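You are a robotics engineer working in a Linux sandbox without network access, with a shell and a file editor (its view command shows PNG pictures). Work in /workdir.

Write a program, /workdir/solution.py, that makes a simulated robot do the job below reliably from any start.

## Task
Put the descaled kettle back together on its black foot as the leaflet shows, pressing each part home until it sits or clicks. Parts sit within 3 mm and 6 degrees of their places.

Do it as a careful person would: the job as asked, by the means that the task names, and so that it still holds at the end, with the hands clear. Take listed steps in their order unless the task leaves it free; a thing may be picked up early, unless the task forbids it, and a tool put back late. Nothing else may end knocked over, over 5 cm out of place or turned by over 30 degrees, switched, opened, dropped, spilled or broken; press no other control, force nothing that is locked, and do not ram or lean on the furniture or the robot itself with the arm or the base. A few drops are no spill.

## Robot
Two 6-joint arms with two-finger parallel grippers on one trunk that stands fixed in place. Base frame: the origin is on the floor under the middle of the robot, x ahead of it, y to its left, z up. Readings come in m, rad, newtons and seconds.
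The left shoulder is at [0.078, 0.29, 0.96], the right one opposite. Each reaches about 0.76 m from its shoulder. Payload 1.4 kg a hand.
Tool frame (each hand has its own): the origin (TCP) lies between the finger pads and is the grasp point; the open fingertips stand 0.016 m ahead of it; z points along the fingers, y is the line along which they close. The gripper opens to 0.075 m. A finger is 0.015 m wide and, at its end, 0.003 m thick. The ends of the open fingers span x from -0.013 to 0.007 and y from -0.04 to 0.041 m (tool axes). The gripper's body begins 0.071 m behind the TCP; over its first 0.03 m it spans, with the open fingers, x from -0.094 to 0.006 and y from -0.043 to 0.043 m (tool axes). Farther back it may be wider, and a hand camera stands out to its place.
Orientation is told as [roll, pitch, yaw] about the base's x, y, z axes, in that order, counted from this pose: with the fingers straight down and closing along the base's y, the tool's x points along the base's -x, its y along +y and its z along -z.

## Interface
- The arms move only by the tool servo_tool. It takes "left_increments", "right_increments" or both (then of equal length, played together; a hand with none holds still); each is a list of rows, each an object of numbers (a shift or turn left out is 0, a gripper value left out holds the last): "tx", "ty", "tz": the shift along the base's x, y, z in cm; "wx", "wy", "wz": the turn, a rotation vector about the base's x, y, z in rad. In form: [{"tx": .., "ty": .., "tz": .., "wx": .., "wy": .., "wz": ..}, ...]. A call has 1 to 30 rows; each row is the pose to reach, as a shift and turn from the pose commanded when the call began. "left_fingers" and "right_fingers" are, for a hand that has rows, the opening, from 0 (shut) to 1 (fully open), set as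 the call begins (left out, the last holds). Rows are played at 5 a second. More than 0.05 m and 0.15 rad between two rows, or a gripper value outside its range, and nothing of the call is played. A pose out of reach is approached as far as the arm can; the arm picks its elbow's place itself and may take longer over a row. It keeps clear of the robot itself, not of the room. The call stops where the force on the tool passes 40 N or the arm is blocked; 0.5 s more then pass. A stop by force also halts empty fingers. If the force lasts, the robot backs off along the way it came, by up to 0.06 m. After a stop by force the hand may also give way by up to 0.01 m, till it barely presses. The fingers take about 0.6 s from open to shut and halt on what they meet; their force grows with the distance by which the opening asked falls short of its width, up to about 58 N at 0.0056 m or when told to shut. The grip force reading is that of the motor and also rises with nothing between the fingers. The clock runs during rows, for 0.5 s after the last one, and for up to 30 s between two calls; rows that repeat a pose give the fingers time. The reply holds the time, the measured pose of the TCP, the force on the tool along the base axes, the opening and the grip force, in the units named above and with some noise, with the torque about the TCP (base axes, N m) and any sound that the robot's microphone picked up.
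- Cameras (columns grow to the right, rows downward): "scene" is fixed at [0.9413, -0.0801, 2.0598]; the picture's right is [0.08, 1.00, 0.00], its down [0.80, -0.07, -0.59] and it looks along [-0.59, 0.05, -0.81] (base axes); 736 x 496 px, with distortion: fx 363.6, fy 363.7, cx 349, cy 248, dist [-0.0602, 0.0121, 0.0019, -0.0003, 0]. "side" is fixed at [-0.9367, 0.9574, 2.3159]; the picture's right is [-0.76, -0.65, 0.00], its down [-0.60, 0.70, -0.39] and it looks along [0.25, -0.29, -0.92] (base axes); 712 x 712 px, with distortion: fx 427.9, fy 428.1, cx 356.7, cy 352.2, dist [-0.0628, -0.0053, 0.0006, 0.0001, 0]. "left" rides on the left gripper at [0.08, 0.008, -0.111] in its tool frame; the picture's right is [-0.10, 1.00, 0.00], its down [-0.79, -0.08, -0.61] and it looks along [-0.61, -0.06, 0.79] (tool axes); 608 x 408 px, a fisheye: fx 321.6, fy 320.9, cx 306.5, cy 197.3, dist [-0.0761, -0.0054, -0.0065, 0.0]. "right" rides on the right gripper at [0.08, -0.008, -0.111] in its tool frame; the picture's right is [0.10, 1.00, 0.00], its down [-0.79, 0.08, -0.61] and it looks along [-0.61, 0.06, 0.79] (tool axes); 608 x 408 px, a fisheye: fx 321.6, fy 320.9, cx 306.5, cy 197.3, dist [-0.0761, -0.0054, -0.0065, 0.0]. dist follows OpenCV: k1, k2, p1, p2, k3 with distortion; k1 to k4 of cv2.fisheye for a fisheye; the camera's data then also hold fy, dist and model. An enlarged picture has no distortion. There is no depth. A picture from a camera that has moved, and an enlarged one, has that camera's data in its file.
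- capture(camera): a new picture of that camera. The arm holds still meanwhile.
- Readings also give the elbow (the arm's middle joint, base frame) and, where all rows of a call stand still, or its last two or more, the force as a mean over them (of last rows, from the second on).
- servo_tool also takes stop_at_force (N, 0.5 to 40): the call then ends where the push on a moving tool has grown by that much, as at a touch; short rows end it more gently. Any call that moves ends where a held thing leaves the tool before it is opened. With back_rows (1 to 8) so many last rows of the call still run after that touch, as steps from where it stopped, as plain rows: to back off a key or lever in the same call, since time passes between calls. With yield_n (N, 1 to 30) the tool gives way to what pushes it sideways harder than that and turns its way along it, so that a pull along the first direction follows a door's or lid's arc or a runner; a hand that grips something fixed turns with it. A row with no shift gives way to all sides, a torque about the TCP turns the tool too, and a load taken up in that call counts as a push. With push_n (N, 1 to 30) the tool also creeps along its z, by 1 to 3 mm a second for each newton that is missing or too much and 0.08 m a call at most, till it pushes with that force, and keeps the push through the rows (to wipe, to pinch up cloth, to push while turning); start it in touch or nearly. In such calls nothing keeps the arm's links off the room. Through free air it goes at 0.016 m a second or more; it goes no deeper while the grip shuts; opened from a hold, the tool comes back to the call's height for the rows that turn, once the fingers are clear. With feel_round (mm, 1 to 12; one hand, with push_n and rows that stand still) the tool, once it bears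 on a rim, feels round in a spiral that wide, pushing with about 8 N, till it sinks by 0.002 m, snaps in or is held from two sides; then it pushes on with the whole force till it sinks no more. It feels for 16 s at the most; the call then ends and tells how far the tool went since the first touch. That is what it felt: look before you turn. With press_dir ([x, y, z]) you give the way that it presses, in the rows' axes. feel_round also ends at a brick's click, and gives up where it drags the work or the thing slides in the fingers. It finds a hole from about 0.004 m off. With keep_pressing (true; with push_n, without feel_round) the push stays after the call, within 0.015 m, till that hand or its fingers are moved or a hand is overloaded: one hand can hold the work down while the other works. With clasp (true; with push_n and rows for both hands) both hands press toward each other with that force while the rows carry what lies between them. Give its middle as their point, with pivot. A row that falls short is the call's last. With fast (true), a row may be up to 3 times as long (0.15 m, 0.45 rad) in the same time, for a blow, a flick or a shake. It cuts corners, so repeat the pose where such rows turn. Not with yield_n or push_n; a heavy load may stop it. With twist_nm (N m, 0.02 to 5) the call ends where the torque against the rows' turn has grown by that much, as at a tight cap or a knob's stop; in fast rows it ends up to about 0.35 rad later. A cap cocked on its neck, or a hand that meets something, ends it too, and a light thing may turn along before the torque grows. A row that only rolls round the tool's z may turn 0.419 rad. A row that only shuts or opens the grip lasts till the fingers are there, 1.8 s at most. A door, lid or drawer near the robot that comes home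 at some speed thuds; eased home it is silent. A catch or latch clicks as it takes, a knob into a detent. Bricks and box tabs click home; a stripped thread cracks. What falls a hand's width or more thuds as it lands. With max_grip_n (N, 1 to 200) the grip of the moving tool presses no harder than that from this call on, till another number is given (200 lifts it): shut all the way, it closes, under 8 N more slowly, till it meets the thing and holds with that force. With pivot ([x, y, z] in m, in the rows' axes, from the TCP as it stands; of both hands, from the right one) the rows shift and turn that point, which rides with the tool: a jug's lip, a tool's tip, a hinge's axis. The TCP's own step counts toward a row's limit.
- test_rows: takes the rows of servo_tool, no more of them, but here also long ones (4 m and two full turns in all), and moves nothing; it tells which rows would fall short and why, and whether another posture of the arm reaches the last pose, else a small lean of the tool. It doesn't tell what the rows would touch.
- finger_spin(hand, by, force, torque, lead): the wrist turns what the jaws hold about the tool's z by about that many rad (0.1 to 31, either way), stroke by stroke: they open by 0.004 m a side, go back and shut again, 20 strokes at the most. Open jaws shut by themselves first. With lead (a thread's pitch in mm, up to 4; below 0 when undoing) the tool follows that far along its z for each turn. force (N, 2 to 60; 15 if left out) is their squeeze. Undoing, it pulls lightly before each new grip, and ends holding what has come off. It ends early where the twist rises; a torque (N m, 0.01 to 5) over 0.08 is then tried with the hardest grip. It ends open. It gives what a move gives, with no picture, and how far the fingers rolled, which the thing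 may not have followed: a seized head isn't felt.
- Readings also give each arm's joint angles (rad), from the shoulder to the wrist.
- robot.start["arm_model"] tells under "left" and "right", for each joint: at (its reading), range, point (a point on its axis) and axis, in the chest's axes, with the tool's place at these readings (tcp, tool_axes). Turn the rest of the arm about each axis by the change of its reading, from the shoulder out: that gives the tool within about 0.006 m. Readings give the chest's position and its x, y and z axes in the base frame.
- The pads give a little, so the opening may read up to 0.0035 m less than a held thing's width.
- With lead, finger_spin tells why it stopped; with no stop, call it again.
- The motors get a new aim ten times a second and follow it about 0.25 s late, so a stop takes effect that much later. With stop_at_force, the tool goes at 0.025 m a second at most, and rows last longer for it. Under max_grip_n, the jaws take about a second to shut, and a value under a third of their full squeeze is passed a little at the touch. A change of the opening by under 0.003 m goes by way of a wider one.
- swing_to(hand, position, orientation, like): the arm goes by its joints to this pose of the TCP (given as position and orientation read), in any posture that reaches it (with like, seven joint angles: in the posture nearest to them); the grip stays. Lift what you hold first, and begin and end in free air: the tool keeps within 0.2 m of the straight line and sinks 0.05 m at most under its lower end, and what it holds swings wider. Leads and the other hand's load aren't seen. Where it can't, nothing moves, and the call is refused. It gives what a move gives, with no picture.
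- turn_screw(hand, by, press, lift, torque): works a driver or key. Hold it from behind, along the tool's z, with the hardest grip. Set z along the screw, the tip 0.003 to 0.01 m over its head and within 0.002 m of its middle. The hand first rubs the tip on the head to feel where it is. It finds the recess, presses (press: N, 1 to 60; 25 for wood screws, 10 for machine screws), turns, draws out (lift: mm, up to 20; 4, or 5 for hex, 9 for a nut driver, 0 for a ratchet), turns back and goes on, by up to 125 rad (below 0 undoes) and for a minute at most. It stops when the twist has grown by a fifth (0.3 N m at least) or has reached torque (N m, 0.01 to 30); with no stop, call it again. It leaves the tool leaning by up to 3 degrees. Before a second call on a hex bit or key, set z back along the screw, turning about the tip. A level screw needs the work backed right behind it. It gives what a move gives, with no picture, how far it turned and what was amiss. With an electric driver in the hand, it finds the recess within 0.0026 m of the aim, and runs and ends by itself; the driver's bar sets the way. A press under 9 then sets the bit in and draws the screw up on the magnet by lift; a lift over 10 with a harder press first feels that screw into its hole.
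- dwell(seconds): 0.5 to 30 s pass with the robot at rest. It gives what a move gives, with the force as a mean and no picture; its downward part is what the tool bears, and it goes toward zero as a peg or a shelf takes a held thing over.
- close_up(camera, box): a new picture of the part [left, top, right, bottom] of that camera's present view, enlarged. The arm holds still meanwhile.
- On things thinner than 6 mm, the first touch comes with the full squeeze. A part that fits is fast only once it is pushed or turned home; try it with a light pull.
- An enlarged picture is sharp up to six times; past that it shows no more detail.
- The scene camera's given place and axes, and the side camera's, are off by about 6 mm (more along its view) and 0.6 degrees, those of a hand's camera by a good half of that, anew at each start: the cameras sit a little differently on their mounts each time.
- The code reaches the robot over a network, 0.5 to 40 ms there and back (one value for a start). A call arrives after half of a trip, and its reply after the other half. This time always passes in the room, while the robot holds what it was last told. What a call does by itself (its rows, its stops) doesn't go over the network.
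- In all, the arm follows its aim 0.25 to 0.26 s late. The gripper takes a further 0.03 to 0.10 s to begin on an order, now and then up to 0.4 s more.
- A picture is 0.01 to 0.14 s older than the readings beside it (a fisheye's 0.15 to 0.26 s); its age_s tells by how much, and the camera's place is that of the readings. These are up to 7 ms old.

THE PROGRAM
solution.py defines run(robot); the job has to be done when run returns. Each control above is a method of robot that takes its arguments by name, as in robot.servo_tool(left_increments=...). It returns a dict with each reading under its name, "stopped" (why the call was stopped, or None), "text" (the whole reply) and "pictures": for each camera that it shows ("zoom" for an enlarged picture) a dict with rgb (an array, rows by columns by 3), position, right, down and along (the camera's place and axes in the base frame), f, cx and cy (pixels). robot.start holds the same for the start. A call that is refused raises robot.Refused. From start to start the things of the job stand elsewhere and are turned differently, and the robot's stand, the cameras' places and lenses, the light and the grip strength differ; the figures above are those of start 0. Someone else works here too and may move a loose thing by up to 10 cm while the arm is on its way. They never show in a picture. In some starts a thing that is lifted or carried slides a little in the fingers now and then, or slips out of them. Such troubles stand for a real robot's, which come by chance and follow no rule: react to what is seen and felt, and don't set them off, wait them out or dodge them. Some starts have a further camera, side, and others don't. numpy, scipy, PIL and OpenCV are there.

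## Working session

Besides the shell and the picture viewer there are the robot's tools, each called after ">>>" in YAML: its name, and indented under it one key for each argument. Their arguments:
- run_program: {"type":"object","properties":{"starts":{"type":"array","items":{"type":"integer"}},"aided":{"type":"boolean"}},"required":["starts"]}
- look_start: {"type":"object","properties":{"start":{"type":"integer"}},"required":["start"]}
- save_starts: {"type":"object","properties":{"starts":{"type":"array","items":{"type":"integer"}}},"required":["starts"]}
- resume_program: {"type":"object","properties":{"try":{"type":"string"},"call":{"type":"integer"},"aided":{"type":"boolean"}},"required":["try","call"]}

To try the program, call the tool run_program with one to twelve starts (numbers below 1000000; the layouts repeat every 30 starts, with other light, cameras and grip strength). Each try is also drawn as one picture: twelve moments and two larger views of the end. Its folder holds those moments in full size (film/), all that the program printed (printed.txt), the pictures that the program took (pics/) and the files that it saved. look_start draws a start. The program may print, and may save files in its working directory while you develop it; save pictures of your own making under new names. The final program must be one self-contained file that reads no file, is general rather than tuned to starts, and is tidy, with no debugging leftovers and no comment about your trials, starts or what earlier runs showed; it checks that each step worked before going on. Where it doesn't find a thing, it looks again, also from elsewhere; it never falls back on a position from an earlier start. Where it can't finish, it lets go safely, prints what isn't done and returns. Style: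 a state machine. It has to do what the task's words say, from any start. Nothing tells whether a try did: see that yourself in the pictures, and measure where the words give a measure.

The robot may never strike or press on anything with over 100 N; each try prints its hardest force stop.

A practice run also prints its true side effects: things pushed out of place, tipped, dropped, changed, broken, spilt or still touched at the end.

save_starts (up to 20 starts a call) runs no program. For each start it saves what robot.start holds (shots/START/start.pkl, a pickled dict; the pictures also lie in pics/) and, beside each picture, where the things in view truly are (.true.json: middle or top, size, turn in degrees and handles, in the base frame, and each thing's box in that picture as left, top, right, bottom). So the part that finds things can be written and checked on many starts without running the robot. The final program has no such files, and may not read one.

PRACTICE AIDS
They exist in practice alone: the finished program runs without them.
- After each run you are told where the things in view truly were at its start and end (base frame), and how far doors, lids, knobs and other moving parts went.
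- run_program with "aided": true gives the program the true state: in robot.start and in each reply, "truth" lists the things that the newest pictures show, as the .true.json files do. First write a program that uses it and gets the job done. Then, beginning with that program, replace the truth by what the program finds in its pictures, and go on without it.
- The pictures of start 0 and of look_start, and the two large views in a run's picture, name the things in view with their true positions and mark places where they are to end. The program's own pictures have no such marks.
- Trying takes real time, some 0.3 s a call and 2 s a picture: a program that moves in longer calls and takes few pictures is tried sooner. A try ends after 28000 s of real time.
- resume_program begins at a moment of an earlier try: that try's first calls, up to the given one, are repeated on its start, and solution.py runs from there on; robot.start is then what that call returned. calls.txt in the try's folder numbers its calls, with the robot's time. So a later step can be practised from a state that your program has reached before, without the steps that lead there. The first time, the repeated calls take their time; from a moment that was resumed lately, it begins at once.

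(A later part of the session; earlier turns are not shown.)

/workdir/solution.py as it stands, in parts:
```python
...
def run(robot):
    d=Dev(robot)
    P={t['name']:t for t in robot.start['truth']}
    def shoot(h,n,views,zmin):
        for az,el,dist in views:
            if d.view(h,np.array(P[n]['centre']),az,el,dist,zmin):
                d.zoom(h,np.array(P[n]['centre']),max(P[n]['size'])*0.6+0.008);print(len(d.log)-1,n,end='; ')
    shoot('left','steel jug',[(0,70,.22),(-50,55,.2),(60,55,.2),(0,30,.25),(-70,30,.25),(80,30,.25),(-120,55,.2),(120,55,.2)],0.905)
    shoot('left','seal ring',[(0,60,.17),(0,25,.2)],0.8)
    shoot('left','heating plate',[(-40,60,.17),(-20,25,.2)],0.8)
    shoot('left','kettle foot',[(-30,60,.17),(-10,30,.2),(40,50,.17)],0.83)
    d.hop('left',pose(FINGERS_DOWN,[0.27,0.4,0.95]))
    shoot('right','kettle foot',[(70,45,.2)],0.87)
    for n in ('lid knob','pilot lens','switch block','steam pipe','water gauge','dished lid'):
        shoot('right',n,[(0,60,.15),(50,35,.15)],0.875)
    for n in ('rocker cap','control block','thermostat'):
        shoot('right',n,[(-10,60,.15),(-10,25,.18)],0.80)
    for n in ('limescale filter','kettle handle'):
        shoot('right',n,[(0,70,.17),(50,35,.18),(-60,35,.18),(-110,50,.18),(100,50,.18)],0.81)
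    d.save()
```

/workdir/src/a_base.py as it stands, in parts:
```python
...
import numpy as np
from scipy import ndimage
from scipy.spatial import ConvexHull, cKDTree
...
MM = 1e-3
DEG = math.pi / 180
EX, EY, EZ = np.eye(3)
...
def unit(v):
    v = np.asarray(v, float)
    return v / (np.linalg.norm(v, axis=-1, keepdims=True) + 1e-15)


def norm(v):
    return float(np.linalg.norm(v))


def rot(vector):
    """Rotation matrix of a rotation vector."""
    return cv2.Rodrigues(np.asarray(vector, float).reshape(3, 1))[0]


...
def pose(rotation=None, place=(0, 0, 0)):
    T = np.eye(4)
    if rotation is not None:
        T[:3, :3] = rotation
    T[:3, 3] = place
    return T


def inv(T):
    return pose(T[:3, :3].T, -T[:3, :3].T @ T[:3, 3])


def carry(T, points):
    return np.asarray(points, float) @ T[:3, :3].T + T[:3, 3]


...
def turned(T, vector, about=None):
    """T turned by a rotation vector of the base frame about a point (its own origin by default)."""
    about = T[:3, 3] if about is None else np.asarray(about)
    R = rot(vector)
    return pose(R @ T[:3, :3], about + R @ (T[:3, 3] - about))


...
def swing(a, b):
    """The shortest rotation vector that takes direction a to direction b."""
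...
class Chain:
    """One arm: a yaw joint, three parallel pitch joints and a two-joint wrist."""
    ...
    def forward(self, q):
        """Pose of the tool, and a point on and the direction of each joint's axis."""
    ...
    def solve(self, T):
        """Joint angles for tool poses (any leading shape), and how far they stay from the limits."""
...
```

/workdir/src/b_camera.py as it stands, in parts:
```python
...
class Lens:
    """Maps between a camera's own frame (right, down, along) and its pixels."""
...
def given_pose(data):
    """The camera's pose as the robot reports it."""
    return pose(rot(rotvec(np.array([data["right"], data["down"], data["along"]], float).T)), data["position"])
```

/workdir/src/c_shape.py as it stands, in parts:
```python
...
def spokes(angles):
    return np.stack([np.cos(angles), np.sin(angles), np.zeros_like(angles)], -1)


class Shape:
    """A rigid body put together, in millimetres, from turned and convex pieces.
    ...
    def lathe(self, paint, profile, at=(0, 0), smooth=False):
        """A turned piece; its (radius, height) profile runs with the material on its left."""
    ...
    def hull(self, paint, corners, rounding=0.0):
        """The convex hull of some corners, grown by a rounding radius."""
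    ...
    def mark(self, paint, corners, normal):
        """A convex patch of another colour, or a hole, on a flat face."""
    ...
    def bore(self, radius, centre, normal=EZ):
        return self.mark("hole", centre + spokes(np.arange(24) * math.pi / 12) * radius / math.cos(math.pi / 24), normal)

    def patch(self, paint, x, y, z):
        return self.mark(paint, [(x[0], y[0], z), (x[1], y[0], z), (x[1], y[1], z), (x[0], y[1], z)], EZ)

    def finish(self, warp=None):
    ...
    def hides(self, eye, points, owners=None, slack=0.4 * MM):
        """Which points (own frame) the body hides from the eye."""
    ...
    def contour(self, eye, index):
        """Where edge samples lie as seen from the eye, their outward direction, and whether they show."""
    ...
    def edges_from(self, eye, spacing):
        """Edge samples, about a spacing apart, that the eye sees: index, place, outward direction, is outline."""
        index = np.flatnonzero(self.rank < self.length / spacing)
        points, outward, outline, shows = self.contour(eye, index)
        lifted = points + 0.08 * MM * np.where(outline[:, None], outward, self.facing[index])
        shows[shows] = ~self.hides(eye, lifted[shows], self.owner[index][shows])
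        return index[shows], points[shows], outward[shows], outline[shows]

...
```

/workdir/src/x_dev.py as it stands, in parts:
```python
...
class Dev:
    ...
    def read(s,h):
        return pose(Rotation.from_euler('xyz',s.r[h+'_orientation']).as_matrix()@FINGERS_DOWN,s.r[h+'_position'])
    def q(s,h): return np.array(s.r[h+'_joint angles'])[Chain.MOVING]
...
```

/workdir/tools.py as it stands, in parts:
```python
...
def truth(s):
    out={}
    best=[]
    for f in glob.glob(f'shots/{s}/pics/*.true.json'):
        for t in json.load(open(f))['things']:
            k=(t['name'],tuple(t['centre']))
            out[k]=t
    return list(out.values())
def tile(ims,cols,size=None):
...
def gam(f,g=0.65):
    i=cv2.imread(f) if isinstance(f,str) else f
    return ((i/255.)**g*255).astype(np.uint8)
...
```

View /tmp/a.png

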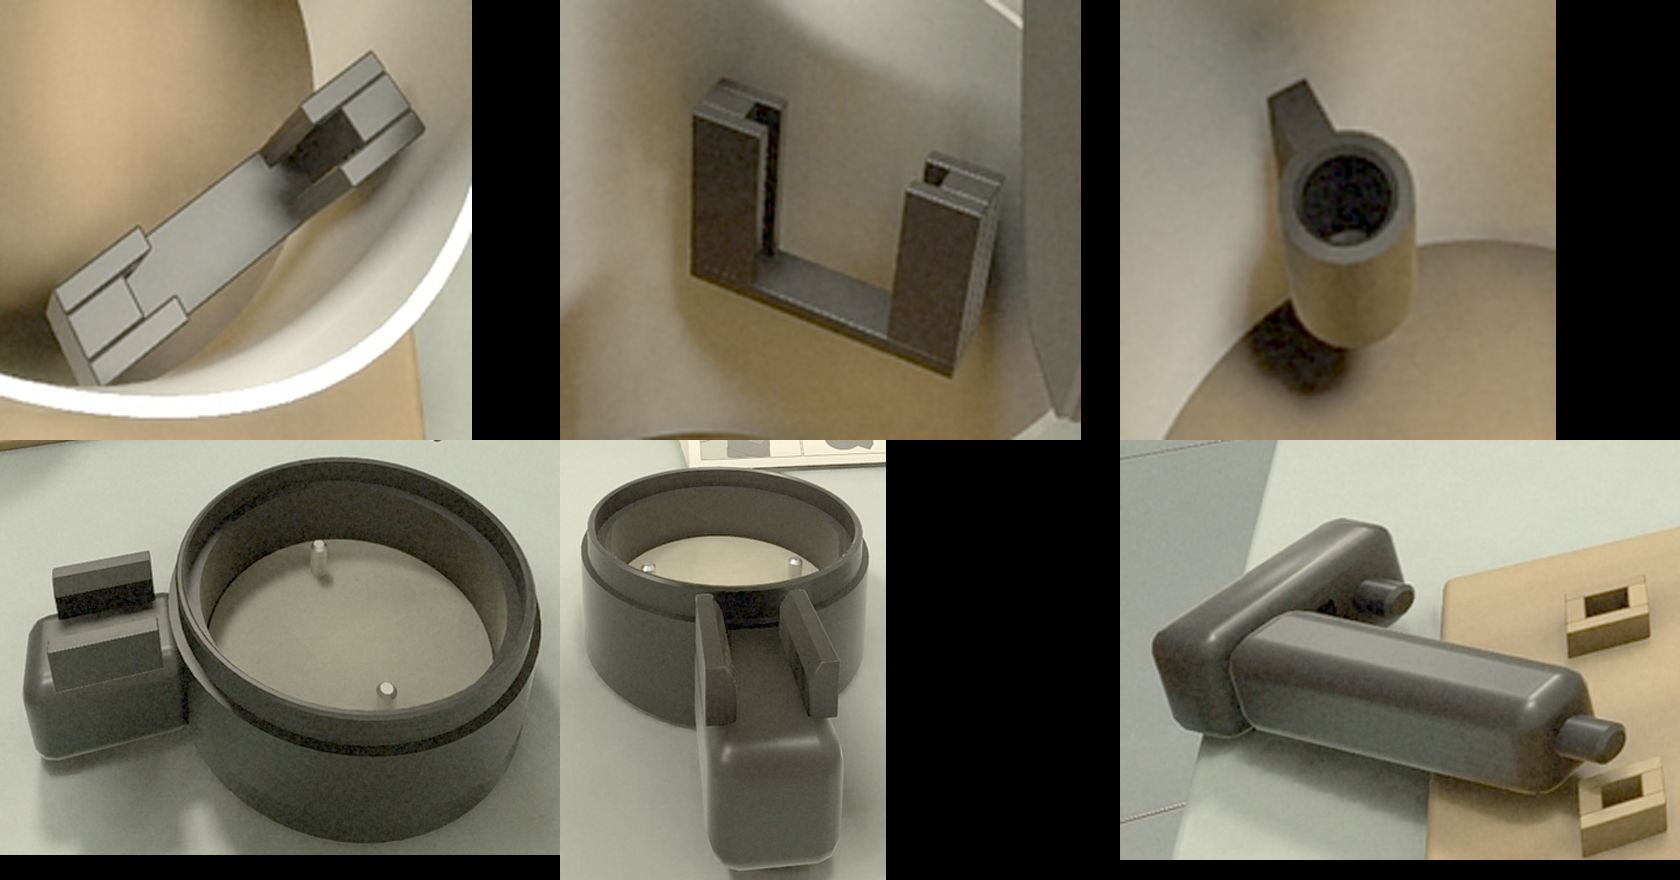

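```bash
cd /workdir; cat > src/e_fit.py <<'E'


# ------------------------------------------------------------ pose fitting

def doubt(mm, degrees):
    """Covariance of a pose from its standard deviations (one number or one for each axis)."""
    return np.diag(np.r_[np.ones(3) * mm * MM, np.ones(3) * degrees * DEG] ** 2)


def into(T, covariance):
    """A pose covariance given in a parent's axes, in the axes of the pose T."""
    R = np.kron(np.eye(2), T[:3, :3])
    return R.T @ covariance @ R


def offset(A, B):
    """Shift and turn from A to B as one vector, in the axes of A."""
    D = inv(A) @ B
    return np.r_[D[:3, 3], cv2.Rodrigues(D[:3, :3])[0].ravel()]


def nudged(T, step):
    return T @ pose(rot(step[3:]), step[:3])


class Frame:
    """An uncertain pose, fixed to a parent frame or to the base."""

    def __init__(self, local, parent=None, covariance=None, shape=None):
        self.local, self.parent, self.covariance, self.shape = local, parent, covariance, shape

    @property
    def T(self):
        return self.local if self.parent is None else self.parent.T @ self.local

    @property
    def middle(self):
        return carry(self.T, self.shape.middle)

    def line(self):
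        return [self] + (self.parent.line() if self.parent else [])

    def hang(self, parent, T=None):
        T = self.T if T is None else T
        self.parent, self.local = parent, T if parent is None else inv(parent.T) @ T


class Picture:
    def __init__(self, data, frame, white):
        self.lens, self.frame, self.white = Lens(data), frame, np.asarray(white, np.float32)
        self.levels = [np.ascontiguousarray(data["rgb"], np.uint8)]
        for _ in range(4):
            self.levels.append(cv2.pyrDown(self.levels[-1]))

    @property
    def eye(self):
        return self.frame.T[:3, 3]

    def pixels(self, points):
        return self.lens.pixels(carry(inv(self.frame.T), points))

    def rays(self, pixels):
        return self.lens.rays(pixels) @ self.frame.T[:3, :3].T

    def holds(self, pixels, border=3):
        inside = ((pixels > border) & (pixels < self.lens.size - 1 - border)).all(-1)
        if self.lens.model == "fisheye":
            inside &= np.linalg.norm(pixels - self.lens.centre, axis=-1) < 0.49 * self.lens.size[0]
        return inside

    def scale(self, point):
        """Pixels to the metre at a point."""
        return self.lens.focal[0] / norm(point - self.eye)

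    def sample(self, pixels, level=0):
        grid = (pixels.reshape(len(pixels), -1, 2) / 2 ** level).astype(np.float32)
        values = cv2.remap(self.levels[level].astype(np.float32), grid, None, cv2.INTER_LINEAR, borderMode=cv2.BORDER_REPLICATE)
        return values.reshape(pixels.shape[:-1] + (3,))

    def open_to(self, points, screens):
        """Which points lie in the picture with none of the screening bodies in front of them."""
        free = self.holds(self.pixels(points))
        for body in screens:
            if not free.any():
                break
            back = inv(body.T)
            eye, own = carry(back, self.eye), carry(back, points[free])
            towards = body.shape.middle - eye
            if norm(towards) ** 2 - np.maximum(unit(own - eye) @ towards, 0).max() ** 2 < body.shape.radius ** 2:
                free[free] = ~body.shape.hides(eye, own, slack=0.8 * MM)
        return free


class Match:
    """The picture's edges that lie near a body's visible edges."""

    CHOICES = 3

    def __init__(self, picture, body, screens, reach, spacing=5):
        self.picture, self.body = picture, body
        shape, T = body.shape, body.T
        self.scale = picture.scale(body.middle)
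        self.reach = max(3.0, reach * self.scale)
        level = int(np.clip(math.ceil(math.log2(self.reach / 9)), 0, 4))
        stride = 2 ** level
        spacing = max(spacing * math.sqrt(stride) / self.scale, shape.radius / 40)
        index, points, outward, outline = shape.edges_from(carry(inv(T), picture.eye), spacing)
        points, outward = carry(T, points), outward @ T[:3, :3].T
        keep = picture.open_to(points, [s for s in screens if s is not body])
        self.index, points, outward, self.outline = index[keep], points[keep], outward[keep], outline[keep]
        self.count = len(self.index)
        if not self.count:
            return
        self.origin = picture.pixels(points)
        along = (picture.pixels(points + shape.tangent[self.index] @ T[:3, :3].T * 1e-5) - self.origin) / 1e-5
        self.share = np.minimum(np.linalg.norm(along, axis=1) * np.maximum(shape.length[self.index], spacing), 12)
        along = unit(along)
        self.normal = along[:, ::-1] * [1, -1]
        self.normal *= np.sign(((picture.pixels(points + outward * 1e-5) - self.origin) * self.normal).sum(1, keepdims=True))
        half = math.ceil(self.reach / stride) + 3
        steps = np.arange(-half, half + 1) * stride
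        grid = (self.origin[:, None, None] + steps[:, None, None] * self.normal[:, None, None]
                + np.array([-1.5, 0, 1.5])[:, None] * stride * along[:, None, None])
        self._choose(picture.sample(grid, level).mean(2), steps, stride)

    def _choose(self, profile, steps, stride):
        shape = self.body.shape
        change = profile[:, 2:] - profile[:, :-2]
        change = np.sqrt((change ** 2).mean(2) + 2 * change.var(2))
        before, peak, after = change[:, 1:-3], change[:, 2:-2], change[:, 3:-1]
        floor = 2.0 + 0.06 * profile[:, 3:-3].mean(2)
        quality = np.where((peak >= before) & (peak > after), peak ** 2 / (peak ** 2 + floor ** 2), 0)
        like = likeness(profile / self.picture.white, shape.paint[self.index, None])
        inner, outer = np.maximum(like[:, :-6], like[:, 1:-5]), like[:, 6:]
        border = (self.outline | (shape.kind[self.index] == Shape.MARK))[:, None]
        quality *= np.where(border, (0.1 + 0.9 * inner) * (1 - 0.4 * outer), 0.1 + 0.5 * np.minimum(inner, np.maximum(outer, like[:, 5:-1])))
        brighter = (profile[:, 5:-1] - profile[:, 1:-5]).sum(2) > 0
        quality *= np.where((shape.paint[self.index, None] == PAINT_NAMES.index("hole")) & ~brighter, 0.2, 1)
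        strength = quality * np.sqrt(peak / (peak + 6 * floor))
        best = np.argsort(-strength, axis=1)[:, :self.CHOICES]
        exact = steps[3:-3] + stride * 0.5 * (before - after) / np.minimum(before - 2 * peak + after, -1e-6)
        self.found, self.quality, self.strength = (np.take_along_axis(a, best, 1) for a in (exact, quality, strength))

    @property
    def grain(self):
        """How closely, in pixels, model and picture can be expected to agree."""
        return math.hypot(0.5, 0.15 * MM * self.scale)

    def misses(self):
        T = self.body.T
        points = carry(T, self.body.shape.contour(carry(inv(T), self.picture.eye), self.index)[0])
        probes = points[:, None] + np.vstack([np.zeros(3), np.eye(3) * 1e-6])
        across = ((self.picture.pixels(probes) - self.origin[:, None]) * self.normal[:, None]).sum(2)
        return points, (across[:, 1:] - across[:, :1]) / 1e-6, across[:, :1] - self.found

    def pulls(self, slack):
        """Points, gradients, residuals and weights, with the choices weighed at a share of the reach."""
        points, gradient, misses = self.misses()
        width = max(1.3 * self.grain, slack * self.reach)
        belief = self.strength * np.exp(-0.5 * np.minimum((misses / width) ** 2, 60))
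        total = belief.sum(1)
        weight = total / (total + 0.25) * self.share / 25 / max(self.grain, 0.3 * width) ** 2
        return points, gradient, (belief * misses).sum(1) / (total + 1e-30), weight

    def support(self):
        """Length of the visible edges, in pixels, and how much of it the picture bears out."""
        if not self.count:
            return 0.0, 0.0
        agree = (self.quality * np.exp(-0.5 * np.minimum((self.misses()[2] / (1.6 * self.grain)) ** 2, 60))).max(1)
        border = self.outline | (self.body.shape.kind[self.index] == Shape.MARK)
        weight = self.share * np.where(border, 1, 0.4)
        return float(weight.sum()), float(weight @ np.minimum(agree / np.where(border, 0.7, 0.45), 1))


def levers(frame, points, gradient):
    """How the residuals change with a small shift and turn of a frame that carries the points."""
    T = frame.T
    return np.hstack([gradient @ T[:3, :3], np.cross(points - T[:3, 3], gradient) @ T[:3, :3]])


def fit(pictures, bodies, screens, free, reaches, priors=None, spacing=5):
    """Move the free frames until the bodies' edges agree with the pictures.

    The reaches (mm) tell, round by round, how far from each edge to look. Returns the last
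    round's matches and the covariance of the free frames.
    """
    priors = priors or [frame.local for frame in free]
    slots = {id(frame): slice(6 * i, 6 * i + 6) for i, frame in enumerate(free)}
    certainty = linalg.block_diag(*[np.linalg.inv(frame.covariance) for frame in free])
    matches, information = [], certainty
    for reach in reaches:
        matches = [Match(picture, body, screens, reach * MM, spacing) for picture in pictures for body in bodies]
        matches = [match for match in matches if match.count]
        for slack in (0.6, 0.4, 0.25, 0.15):
            information = certainty.copy()
            pull = certainty @ np.concatenate([offset(prior, frame.local) for prior, frame in zip(priors, free)])
            for match in matches:
                points, gradient, residual, weight = match.pulls(slack)
                J = np.zeros((match.count, 6 * len(free)))
                for sign, line in ((1, match.body.line()), (-1, match.picture.frame.line())):
                    for frame in line:
                        if id(frame) in slots:
                            J[:, slots[id(frame)]] += sign * levers(frame, points, gradient)
                information += (J.T * weight) @ J
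                pull += J.T @ (weight * residual)
            step = -np.linalg.solve(information, pull)
            for frame in free:
                frame.local = nudged(frame.local, step[slots[id(frame)]])
    return matches, np.linalg.inv(information)


def score(matches, body=None):
    """The share of a body's visible edges that the pictures bear out."""
    sums = np.sum([(1e-9, 0)] + [m.support() for m in matches if body is None or m.body is body], axis=0)
    return sums[1] / sums[0]


class EdgeMap:
    """How strongly a picture shows edges of each direction, for sliding outlines across it."""

    BINS = 8

    def __init__(self, picture, level):
        self.picture, self.stride = picture, 2 ** level
        image = picture.levels[level].astype(np.float32)
        grey = image.mean(2, keepdims=True)
        image = grey + 1.7 * (image - grey)
        dx, dy = (cv2.Sobel(image, cv2.CV_32F, *order) / 4 for order in ((1, 0), (0, 1)))
        xx, yy, xy = (dx * dx).mean(2), (dy * dy).mean(2), (dx * dy).mean(2)
        strength = (xx + yy) / (xx + yy + (3 + 0.1 * grey[..., 0]) ** 2)
        angle = np.arctan2(2 * xy, xx - yy)
        self.maps = np.stack([cv2.GaussianBlur(strength * (np.maximum(np.cos(angle - 2 * math.pi * b / self.BINS), 0) ** 2 - 0.15),
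                                               (0, 0), 0.7) for b in range(self.BINS)]).astype(np.float32)
        self.maps[:, [0, -1]] = self.maps[:, :, [0, -1]] = 0

    def slide(self, points, tangents, weights, reach):
        """The shift in pixels, within the reach, at which edge points agree best, and how well."""
        pixels = self.picture.pixels(points)
        along = self.picture.pixels(points + tangents * 1e-5) - pixels
        weights = weights * np.linalg.norm(along, axis=1)
        bins = np.round(np.arctan2(along[:, 0], -along[:, 1]) / math.pi * self.BINS).astype(int) % self.BINS
        steps = np.arange(-math.ceil(reach / self.stride), math.ceil(reach / self.stride) + 1)
        _, height, width = self.maps.shape
        columns, rows = (np.clip(np.round(pixels[:, k, None] / self.stride).astype(int) + steps, 0, size - 1)
                         for k, size in enumerate((width, height)))
        cells = ((bins[:, None] * height + rows) * width)[:, :, None] + columns[:, None]
        total = np.tensordot((weights / (weights.sum() + 1e-15)).astype(np.float32), self.maps.ravel().take(cells), 1)
        row, column = np.unravel_index(total.argmax(), total.shape)
        return np.array([steps[column], steps[row]]) * self.stride, float(total[row, column])


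def outline_of(picture, bodies, screens, spacing):
    """Visible edge points of some bodies, about so many pixels apart, with tangents and weights."""
    rows = []
    for body in bodies:
        T, shape = body.T, body.shape
        index, points, _, outline = shape.edges_from(carry(inv(T), picture.eye), spacing / picture.scale(body.middle))
        points = carry(T, points)
        weights = np.where(outline | (shape.kind[index] == Shape.MARK), 1, 0.3)
        row = np.column_stack([points, shape.tangent[index] @ T[:3, :3].T, weights])
        rows.append(row[picture.open_to(points, [s for s in screens if s is not body])])
    rows = np.vstack(rows)
    return rows[:, :3], rows[:, 3:6], rows[:, 6]
E
sed -i 's/^from scipy import ndimage/from scipy import linalg, ndimage/' src/a_base.py
cat > src/d_parts.py <<'E'


# ------------------------------------------------------------------- parts

# Ranges of log brightness, log(red / green) and log(green / blue), relative to the table top.
PAINTS = {
    "black": ((-9, -0.7), (-0.3, 0.35), (-0.4, 0.4)),
    "hole": ((-9, 9), (-9, 9), (-9, 9)),
    "any": ((-9, 9), (-9, 9), (-9, 9)),
    "slate": ((-1.8, -0.1), (-0.15, 0.15), (-0.3, 0.15)),
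    "grey": ((-1.3, 0.2), (-0.1, 0.15), (-0.2, 0.2)),
    "steel": ((-1.5, 9), (-0.1, 0.3), (-0.25, 0.5)),
    "cream": ((-0.4, 9), (0.0, 0.2), (-0.15, 0.3)),
    "wood": ((-1.5, 0.4), (0.22, 0.6), (0.25, 0.9)),
    "yellow": ((-9, 9), (0.1, 0.6), (0.8, 9)),
    "orange": ((-9, 9), (0.55, 1.3), (0.8, 9)),
    "copper": ((-9, 9), (0.3, 1.0), (0.3, 1.4)),
    "red": ((-9, 9), (0.7, 9), (-0.3, 0.6)),
    "blue": ((-9, 9), (-9, -0.15), (-9, -0.15)),
}
PAINT_NAMES = list(PAINTS)
PAINT_RANGES = np.array(list(PAINTS.values()), np.float32)


def tones(colours):
    logs = np.log(colours + np.float32(0.04))
    return np.log(colours.mean(-1) + np.float32(0.02)), logs[..., 0] - logs[..., 1], logs[..., 1] - logs[..., 2]


def likeness(colours, paint):
    """From 0 to 1, how well colours (relative to the table top) go with a paint."""
    excess = 0
    for k, (tone, soft) in enumerate(zip(tones(colours), (0.25, 0.08, 0.12))):
        low, high = PAINT_RANGES[paint, k, 0], PAINT_RANGES[paint, k, 1]
        excess = excess + (np.maximum(np.maximum(low - tone, tone - high), 0) / soft) ** 2
    return np.exp(-0.5 * np.minimum(excess, 60))
E
cat > pmodels.py <<'E'
# parametric models for measuring; V holds current values
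import json,os
V=json.load(open('/workdir/dims.json')) if os.path.exists('/workdir/dims.json') else {}
class NS: pass
def P(part,**k):
    d=V.setdefault(part,{});o=NS()
    for a in list(d):
        if a not in k: del d[a]
    for a,b in k.items(): setattr(o,a,d.setdefault(a,b))
    return o
def m_foot():
    p=P('foot',R=57.5,zs=33,r1=55,zt=41,r2=52.3,zl=32,r3=49,zf=4,py=30,pr=2.6,pz=16,pb=1.0,tx=100,ty=15,tz=35,tr=5,c0=61,c1=88,ci=9,co=14,cz=50,cb=45,cj=12,b1=1.0)
    s=Shape(2).lathe('black',[(0,0),(p.R,0),(p.R,p.zs),(p.r1,p.zs),(p.r1,p.zt-2),(p.r1-p.b1,p.zt),(p.r2+.5,p.zt),(p.r2,p.zl),(p.r3,p.zl),(p.r3,p.zf)])
    s.mark('any',spokes(np.arange(72)*math.pi/36)*(p.r3-.1)+EZ*p.zf,EZ)
    s.lathe('any',[(p.r3,p.zf),(0,p.zf)])
    for g in (-1,1):
        s.lathe('any',[(p.pr,p.zf),(p.pr,p.pz-2),(p.pr-p.pb,p.pz),(0,p.pz)],(0,g*p.py))
        s.hull('black',[(x,g*y,z) for x in (p.c0,p.c1) for y,z in ((p.ci,p.tz),(p.co,p.tz),(p.co,p.cz),(p.cj,p.cz),(p.ci,p.cb))])
    return s.box('black',(52,p.tx),(-p.ty,p.ty),(0,p.tz),p.tr).finish()
def m_block():
    p=P('block',x=15,y=39,z=14,sy=30,sr=3.3,by=12,br=7,s0=10,s1=13,sl=18)
    s=Shape(1.2).box('grey',(-p.x,p.x),(-p.y,p.y),(0,p.z))
    for g in (-1,1):
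        s.bore(p.sr,(0,g*p.sy,p.z)).bore(p.br,(0,g*p.by,p.z)).patch('yellow',(g*p.s0,g*p.s1),(-p.sl,p.sl),p.z+.3)
    return s.finish()
def m_thermostat():
    p=P('thermostat',R=9.5,h=18,z=8,r=6.3,b=1,c=1)
    return Shape(.8).rod('yellow',p.R,p.z,p.h,bevels=(0,p.b)).lathe('steel',[(0,0),(p.r-p.c,0),(p.r,p.c),(p.r,p.z)]).finish()
def m_plate():
    p=P('plate',R=51.5,t=2,r=8,h=26,b=1,tR=28,tr=3.5,tz=5)
    a=np.arange(13)*math.pi/6
    return Shape(2).rod('steel',p.R,0,p.t).lathe('steel',[(p.r,p.t),(p.r,p.h-p.b),(p.r-p.b,p.h),(0,p.h)]).lathe('copper',np.c_[p.tR+p.tr*np.cos(a),p.tz+p.tr*np.sin(a)],smooth=True).finish()
def m_seal():
    p=P('seal',R=51.5,r=46,h=18,b=2,bz=2)
    return Shape(2).lathe('red',[(p.r,0),(p.R,0),(p.R,p.h-p.bz),(p.R-p.b,p.h),(p.r,p.h),(p.r,0)]).finish()
def m_jug():
    p=P('jug',R=57.5,r=55.5,h=125,sp=5.5,sw=0.35,lx=100,ly=8,l0=4,l1=16,lh=90,lr=4.5,ux=78,uy=9,u0=96,u1=110,uh=69,ur=4.2,rr=2,
        gy=-70,gR=10,gr=7.2,g0=4,g1=36,px=42,py=0,pR=8.5,pr=6,p0=44,p1=72,f0=-45,f1=-34,s0=-42,s1=-37,fy=24,fi=12,fs=18,fz=112,fb=76,ft=80)
    s=Shape(2).lathe('steel',[(p.r,0),(p.R,0),(p.R,p.h),(p.r,p.h),(p.r,0)])
    s.step=1.2
    s.box('black',(56,p.lx),(-p.ly,p.ly),(p.l0,p.l1),p.rr).bore(p.lr,(p.lh,0,p.l1))
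    s.box('black',(56,p.ux),(-p.uy,p.uy),(p.u0,p.u1),p.rr).bore(p.ur,(p.uh,0,p.u1))
    s.rod('black',p.gR,p.g0,p.g1,(0,p.gy)).bore(p.gr,(0,p.gy,p.g1))
    s.rod('black',p.pR,p.p0,p.p1,(p.px,p.py)).bore(p.pr,(p.px,p.py,p.p1))
    s.box('black',(p.f0,p.f1),(-p.fi,p.fi),(p.fb,p.ft))
    for g in (-1,1):
        s.box('black',(p.f0,p.f1),(g*p.fi,g*p.fy),(p.fb,p.fz)).patch('hole',(p.s0,p.s1),(g*p.fi,g*p.fs),p.fz)
    def warp(q):
        r=np.hypot(q[:,0],q[:,1]);a=np.arctan2(q[:,1],-q[:,0])
        k=1+(np.abs(r-.0565)<.002)*p.sp/57*np.exp(-(a/p.sw)**2)*np.clip((q[:,2]-.095)/.03,0,1)**2
        return q*np.c_[k,k,np.ones_like(k)]
    return s.finish(warp)
def m_pipe():
    p=P('pipe',r=5.5,h=70,b=1,c=1,hr=3.5)
    return Shape(1).rod('cream',p.r,0,p.h,bevels=(p.c,p.b)).bore(p.hr,(0,0,p.h)).finish()
def m_gauge():
    p=P('gauge',r=6.5,h=96,b=1,c=1)
    return Shape(1).rod('blue',p.r,0,p.h,bevels=(p.c,p.b)).finish()
def m_filter():
    p=P('filter',t=1.5,y=17,h=50,my=13,m0=4,m1=34,tx=18.5,ty=2,t0=38,t1=50)
    s=Shape(1).box('cream',(-p.t,p.t),(-p.y,p.y),(0,p.h)).box('cream',(p.t,p.tx),(-p.ty,p.ty),(p.t0,p.t1))
    for g in (-1,1): s.mark('grey',[(g*p.t,y,z) for y,z in ((-p.my,p.m0),(p.my,p.m0),(p.my,p.m1),(-p.my,p.m1))],g*EX)
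    return s.finish()
def m_handle():
    p=P('handle',x0=-10,x1=11,y=12,z0=12,r=5,h0=-31,h1=15,hy=14,hz=103,top=119,hr=4,pr=4,ux=-21,uz=93,c=1,sx0=-12,sx1=-2,sy=5)
    s=Shape(1.2).box('black',(p.x0,p.x1),(-p.y,p.y),(p.z0,p.hz+3),p.r).box('black',(p.h0,p.h1),(-p.hy,p.hy),(p.hz,p.top),p.hr)
    s.lathe('black',[(0,0),(p.pr-p.c,0),(p.pr,p.c),(p.pr,p.z0)]).lathe('black',[(0,p.uz),(p.pr-p.c,p.uz),(p.pr,p.uz+p.c),(p.pr,p.hz)],(p.ux,0))
    return s.patch('hole',(p.sx0,p.sx1),(-p.sy,p.sy),p.top).finish()
def m_switch():
    p=P('switch',x=21,y=12,z=8,h=21,r=3,lx=-13,lr=3.5,cx=8,cw=4.5,cy=4.5,p0=-5,p1=5,py=5)
    return Shape(.8).box('slate',(-p.x,p.x),(-p.y,p.y),(p.z,p.h),p.r).bore(p.lr,(p.lx,0,p.h)).patch('hole',(p.cx-p.cw,p.cx+p.cw),(-p.cy,p.cy),p.h).box('slate',(p.p0,p.p1),(-p.py,p.py),(0,p.z)).finish()
def m_cap():
    p=P('cap',x=11,y=9.5,z=7,h=16.6,r=2,px=4,py=4)
    return Shape(.7).box('red',(-p.x,p.x),(-p.y,p.y),(p.z,p.h),p.r).box('red',(-p.px,p.px),(-p.py,p.py),(0,p.z)).finish()
def m_lens():
    p=P('lens',R=6,z=7,h=18.5,b=2,bz=2.5,r=3,c=.7)
    return Shape(.6).lathe('orange',[(0,0),(p.r-p.c,0),(p.r,p.c),(p.r,p.z),(p.R,p.z),(p.R,p.h-p.bz),(p.R-p.b,p.h),(0,p.h)]).finish()
def m_lid():
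    p=P('lid',R=59.5,r0=54.5,z0=8,z1=11,r2=56,z2=13,r3=50,zf=3,br=10,bz=16,pr=6.5,h=30,c=1.2)
    return Shape(2).lathe('black',[(0,0),(p.r0,0),(p.r0,p.z0),(p.R,p.z0),(p.R,p.z1),(p.r2,p.z2),(p.r3,p.z2),(p.r3,p.zf),(p.br,p.zf),(p.br,p.bz),(p.pr,p.bz),(p.pr,p.h-p.c),(p.pr-p.c,p.h),(0,p.h)]).finish()
def m_knob():
    p=P('knob',R=15.7,h=21,b=1)
    return Shape(1).rod('black',p.R,0,p.h,bevels=(0,p.b)).finish()
NAMES={'kettle foot':'foot','control block':'block','heating plate':'plate','seal ring':'seal','limescale filter':'filter','steam pipe':'pipe','water gauge':'gauge','thermostat':'thermostat','steel jug':'jug','kettle handle':'handle','switch block':'switch','pilot lens':'lens','rocker cap':'cap','dished lid':'lid','lid knob':'knob'}
def build(n): return globals()['m_'+n]()
E
cat > lib.py <<'E'
import sys,pickle,time,glob,json
for f in ('src/a_base','src/b_camera','src/c_shape','src/d_parts','src/e_fit','pmodels'): exec(compile(open(f'/workdir/{f}.py').read(),f,'exec'))
from tools import tile,gam,truth
np.set_printoptions(precision=2,suppress=True,linewidth=200)
am=pickle.load(open('/workdir/shots/0/start.pkl','rb'))['arm_model'];ch={h:Chain(am[h],np.array([0,0,.96])) for h in am}
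def draw(pic,bodies,screens=(),g=0.6,crop=True,size=480,flip=True):
    P_,_,w=outline_of(pic,bodies,screens,3);u=pic.pixels(P_)
    im=gam(pic.levels[0][:,:,::-1],g)
    lo,hi=(np.maximum(u.min(0)-20,0).astype(int),np.minimum(u.max(0)+20,pic.lens.size).astype(int)) if crop and len(u) else (np.zeros(2,int),pic.lens.size)
    im=im[lo[1]:hi[1],lo[0]:hi[0]];k=size/max(im.shape[:2]);im=cv2.resize(im,None,fx=k,fy=k,interpolation=cv2.INTER_CUBIC)
    for (x,y),ww in zip((u-lo+.5)*k-.5,w):
        x,y=int(round(x)),int(round(y))
        if 0<=y<im.shape[0] and 0<=x<im.shape[1]: im[y,x]=(0,255,0) if ww==1 else (255,255,0)
    return im[::-1,::-1] if flip else im
def aim(pic,bodies,reach,level,frame=None,rolls=(0,)):
    frame=frame or pic.frame;em=EdgeMap(pic,level);best=None;T0=frame.local
    for ro in rolls:
        frame.local=turned(T0,T0[:3,2]*ro*DEG)
        o=outline_of(pic,bodies,bodies,2**level*2)
        if len(o[0])<5: continue
        sh,sc=em.slide(*o,reach)
        c=pic.pixels(o[0]).mean(0)
        if not best or sc>best[0]: best=(sc,turned(frame.local,swing(pic.rays(c+sh),pic.rays(c)),pic.eye))
    frame.local=best[1] if best else T0
    return best and best[0]
def tpose(t,shape):
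    R=rot(EZ*t['yaw']*DEG);return pose(R,np.array(t['centre'])-R@shape.middle)
def load(run):
    out={};last=None
    for i,(n,k,r,t) in enumerate(pickle.load(open(f'/workdir/runs/{run}/log.pkl','rb'))):
        if 'left_position' in r: prev=last or r;last=r
        if i and r['pictures']: out[i]=dict(h=k['camera'],p=list(r['pictures'].values())[0],r=last,prev=prev,truth=r.get('truth'))
    return out
def Q(r,h): return np.array(r[h+'_joint angles'])[Chain.MOVING]
E
cat > /tmp/t.py <<'E'
exec(open('/workdir/lib.py').read())
L=load('005_start0');off={'left':np.array([1.3,0.44,0,-1.3,-0.37,-1.35])*DEG,'right':np.array([-2.29,.3,1.38,2.09,-.43,1.57])*DEG}
tr={NAMES[t['name']]:t for t in truth(0)}
ims=[];out={}
for n,ids in (('jug',[2,4,6,10,12,15,18]),('foot',[28,30,32,35]),('lid',[53,55]),('seal',[20,22]),('plate',[24,26]),('block',[61,63]),('switch',[41,43])):
    b=Frame(None,shape=build(n));b.local=tpose(tr[n],b.shape)
    for i in ids:
        v=L[i];h=v['h'];q=Q(v['r'],h)
        T=ch[h].forward(q+off[h])[0]@inv(ch[h].forward(q)[0])@given_pose(v['p'])
        pic=Picture(v['p'],Frame(T,None,doubt(10,3)),(150,155,125))
        t=time.time();a=aim(pic,[b],200,3);aim(pic,[b],16,2,rolls=(-4,-2,0,2,4));t1=time.time()
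        m,C=fit([pic],[b],[],[pic.frame],[8,5,3,2])
        print(n,i,'%.2f %.2f t %.2f %.2f'%(a,score(m),t1-t,time.time()-t1),end='; ')
        ims.append(draw(pic,[b],size=400));out.setdefault(n,{})[('005_start0',i)]=inv(pic.frame.T)@b.T
pickle.dump(out,open('views.pkl','wb'))
cv2.imwrite('/tmp/a.png',tile(ims[:15],5,(400,400)))
E
python3 /tmp/t.py
```

```text
jug 2 0.32 0.47 t 0.02 0.03; jug 4 0.22 0.45 t 0.01 0.03; jug 6 0.38 0.40 t 0.01 0.03; jug 10 0.24 0.51 t 0.01 0.02; jug 12 0.34 0.55 t 0.01 0.02; jug 15 0.27 0.47 t 0.01 0.03; jug 18 0.33 0.49 t 0.01 0.03; foot 28 0.47 0.46 t 0.01 0.03; foot 30 0.41 0.46 t 0.01 0.04; foot 32 0.46 0.48 t 0.02 0.04; foot 35 0.40 0.51 t 0.01 0.04; lid 53 0.44 0.37 t 0.01 0.03; lid 55 0.39 0.35 t 0.01 0.03; seal 20 0.56 0.69 t 0.01 0.02; seal 22 0.45 0.74 t 0.01 0.02; plate 24 0.49 0.35 t 0.01 0.02; plate 26 0.46 0.48 t 0.01 0.02; block 61 0.36 0.24 t 0.01 0.02; block 63 0.31 0.30 t 0.01 0.02; switch 41 0.49 0.78 t 0.01 0.01; switch 43 0.42 0.61 t 0.01 0.01; 
```

View /tmp/a.png

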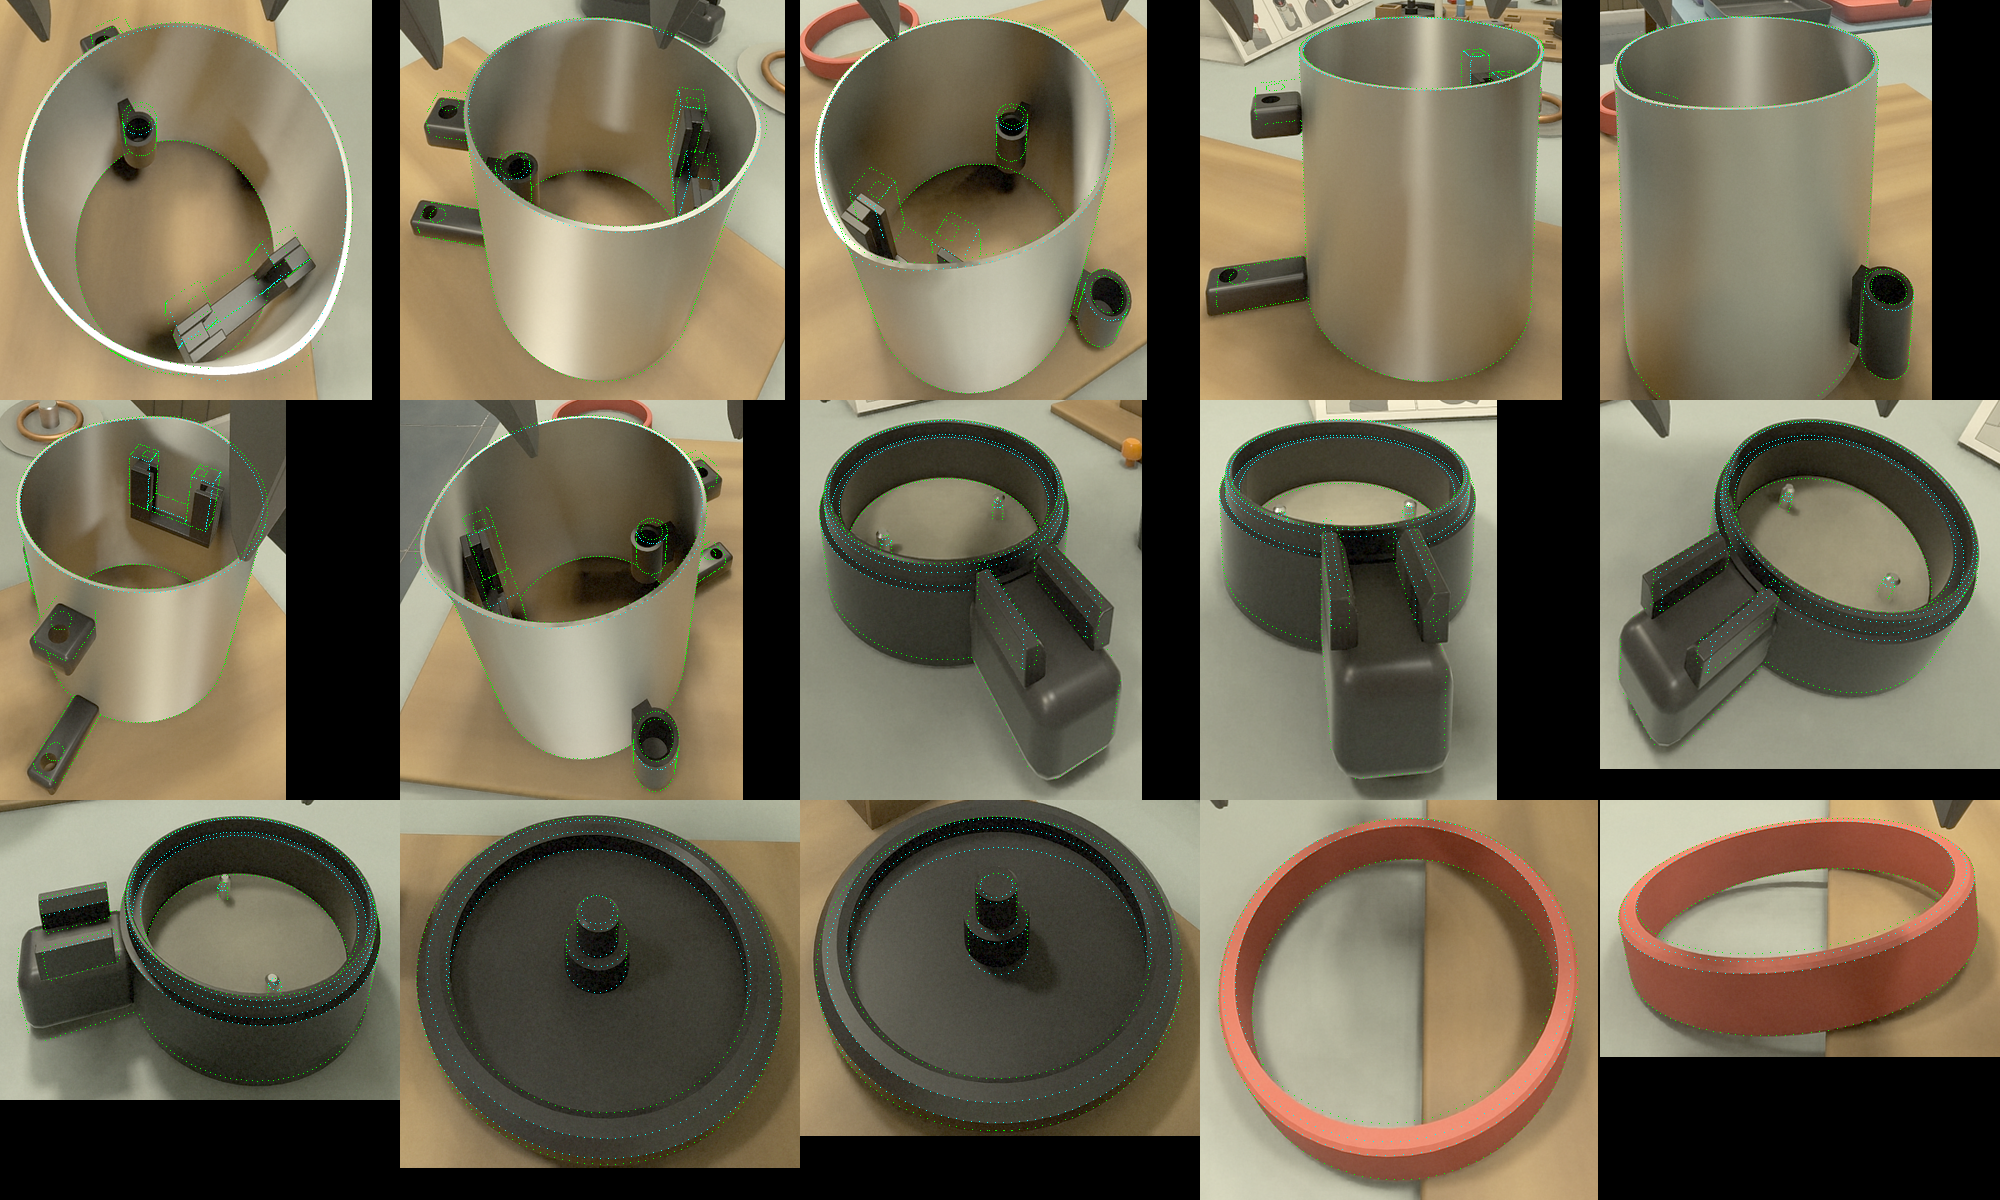

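```bash
cd /workdir; cat >> lib.py <<'E'
_L={}
def getv(key):
    if key[0] not in _L: _L[key[0]]=load(key[0])
    return _L[key[0]][key[1]]
def dimfit(n,fixed=(),reaches=(4,3,2,1.5,1,1),set_={},sig=1.5,skip=(),extra=None,size=400,only=None,white=(150,155,125)):
    W=pickle.load(open('/workdir/views.pkl','rb'))
    build(n);V[n].update(set_)
    keys=[k for k in W[n] if k not in skip and k[1] not in skip]
    pics=[Picture(getv(k)['p'],Frame(inv(W[n][k])),white) for k in keys]
    b=Frame(np.eye(4),shape=build(n));names=[k for k in V[n] if k not in fixed and (only is None or k in only)];x0=np.array([V[n][k] for k in names]);K=len(names)
    scr=[extra(k,p) if extra else [] for k,p in zip(keys,pics)]
    for reach in reaches:
        s0=b.shape=build(n);ds=[]
        for k in names:
            for e in (1e-4,-1e-4):
                V[n][k]+=e;s=build(n);V[n][k]-=e
                if len(s.core)==len(s0.core) and np.abs(s.core-s0.core).max()<1e-5: ds.append(((s.core-s0.core)/e,(s.rounding-s0.rounding)/e));break
            else: ds.append((0*s0.core,0*s0.rounding));print('stuck',k)
        ms=[Match(p,b,sc,reach*MM,3) for p,sc in zip(pics,scr)]
        dc=np.array([d[0] for d in ds]);dr=np.array([d[1] for d in ds])
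        for slack in (.6,.5,.4,.3,.2,.15):
            H=np.diag(np.r_[[1/sig**2]*K,np.tile([1e4]*3+[400]*3,len(ms))]);g=np.zeros(len(H));g[:K]=(np.array([V[n][k] for k in names])-x0)/sig**2
            for j,m in enumerate(ms):
                if not m.count: continue
                pts,gr,res,w=m.pulls(slack);out=s0.contour(m.picture.eye,m.index)[1]
                J=np.zeros((m.count,len(H)));J[:,:K]=((dc[:,m.index]+dr[:,m.index,None]*out)*gr).sum(2).T
                J[:,K+6*j:K+6*j+6]=-levers(m.picture.frame,pts,gr)
                H+=(J.T*w)@J;g+=J.T@(w*res)
            st=-np.linalg.solve(H,g)
            for k,d in zip(names,st):V[n][k]+=float(d)
            s0.core=s0.core+np.tensordot(st[:K],dc,1);s0.rounding=s0.rounding+st[:K]@dr
            for j,p in enumerate(pics):p.frame.local=nudged(p.frame.local,st[K+6*j:K+6*j+6])
    sd=np.sqrt(np.diag(np.linalg.inv(H)))
    print(n,' '.join('%s=%.2f%s'%(k,V[n][k],'?' if s>.5 else '') for k,s in zip(names,sd)),'|',' '.join('%d:%.2f'%(k[1],score([m])) for k,m in zip(keys,ms)))
    b.shape=build(n)
    for k,p in zip(keys,pics):W[n][k]=inv(p.frame.T)
    pickle.dump(W,open('/workdir/views.pkl','wb'));json.dump(V,open('/workdir/dims.json','w'))
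    return [draw(p,[b],sc,size=size) for p,sc in zip(pics,scr)]
E
cat > /tmp/t.py <<'E'
exec(open('/workdir/lib.py').read())
ims=dimfit('jug',['R','py'],set_=dict(u1=105,u0=92,fz=102,fb=68,ft=72,f0=-47,f1=-36,s0=-44,s1=-39,p1=68,p0=40,lh=92,sp=4))[:]
ims=[ims[i] for i in (0,1,3,5)]
ims+=dimfit('foot',['R'],set_=dict(pz=19))[1:3]
ims+=dimfit('lid',['R'],set_=dict(zf=4))[1:]
dimfit('seal',['R'],set_=dict(r=45.5))
ims+=dimfit('plate',['R'])[1:]
ims+=dimfit('block',['y'])[1:]
ims+=dimfit('switch',['x','h'],reaches=(2,1.5,1,.5))[:1]
cv2.imwrite('/tmp/a.png',tile(ims,5,(400,400)))
E
python3 /tmp/t.py
```

```text
jug r=55.98 h=126.03 sp=3.98 sw=0.42 lx=100.29 ly=7.67 l0=0.22 l1=15.08 lh=95.74 lr=4.33 ux=80.38 uy=9.83 u0=88.94 u1=103.76 uh=71.60 ur=4.33 rr=2.10 gy=-70.35 gR=10.05 gr=7.99 g0=12.55 g1=43.32 px=38.45 pR=9.05 pr=6.85 p0=39.88 p1=70.26 f0=-49.70 f1=-38.90 s0=-41.99 s1=-41.58 fy=26.20 fi=13.26 fs=18.00? fz=98.70 fb=62.32 ft=69.13 | 2:0.77 4:0.74 6:0.73 10:0.75 12:0.78 15:0.69 18:0.75
foot zs=34.64 r1=54.47 zt=44.42 r2=51.97 zl=35.42 r3=48.03 zf=9.68 py=31.35 pr=2.65 pz=23.37 pb=0.85 tx=100.28 ty=16.11 tz=33.34 tr=9.09 c0=61.04 c1=86.93 ci=8.70 co=16.07 cz=47.55 cb=42.50 cj=11.54 b1=-0.61 | 28:0.73 30:0.73 32:0.75 35:0.78
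lid r0=53.54 z0=10.72 z1=10.77 r2=55.04 z2=10.91 r3=48.92 zf=3.07 br=11.01 bz=15.02 pr=7.00 h=27.87 c=-0.03 | 53:0.66 55:0.47
seal r=46.60 h=17.48 b=-0.16 bz=1.25 | 20:0.97 22:0.90
plate t=0.02 r=8.92 h=22.77 b=0.01 tR=28.93 tr=3.46 tz=3.84 | 24:0.82 26:0.72
block x=15.03 z=14.09 sy=31.05 sr=3.49 by=14.03 br=7.96 s0=11.26 s1=13.86 sl=20.12 | 61:0.76 63:0.71
switch y=11.92 z=8.97 r=2.54? lx=-13.22 lr=3.45 cx=9.12 cw=4.53 cy=4.51 p0=-5.00? p1=5.00? py=5.00? | 41:0.80 43:0.69
```

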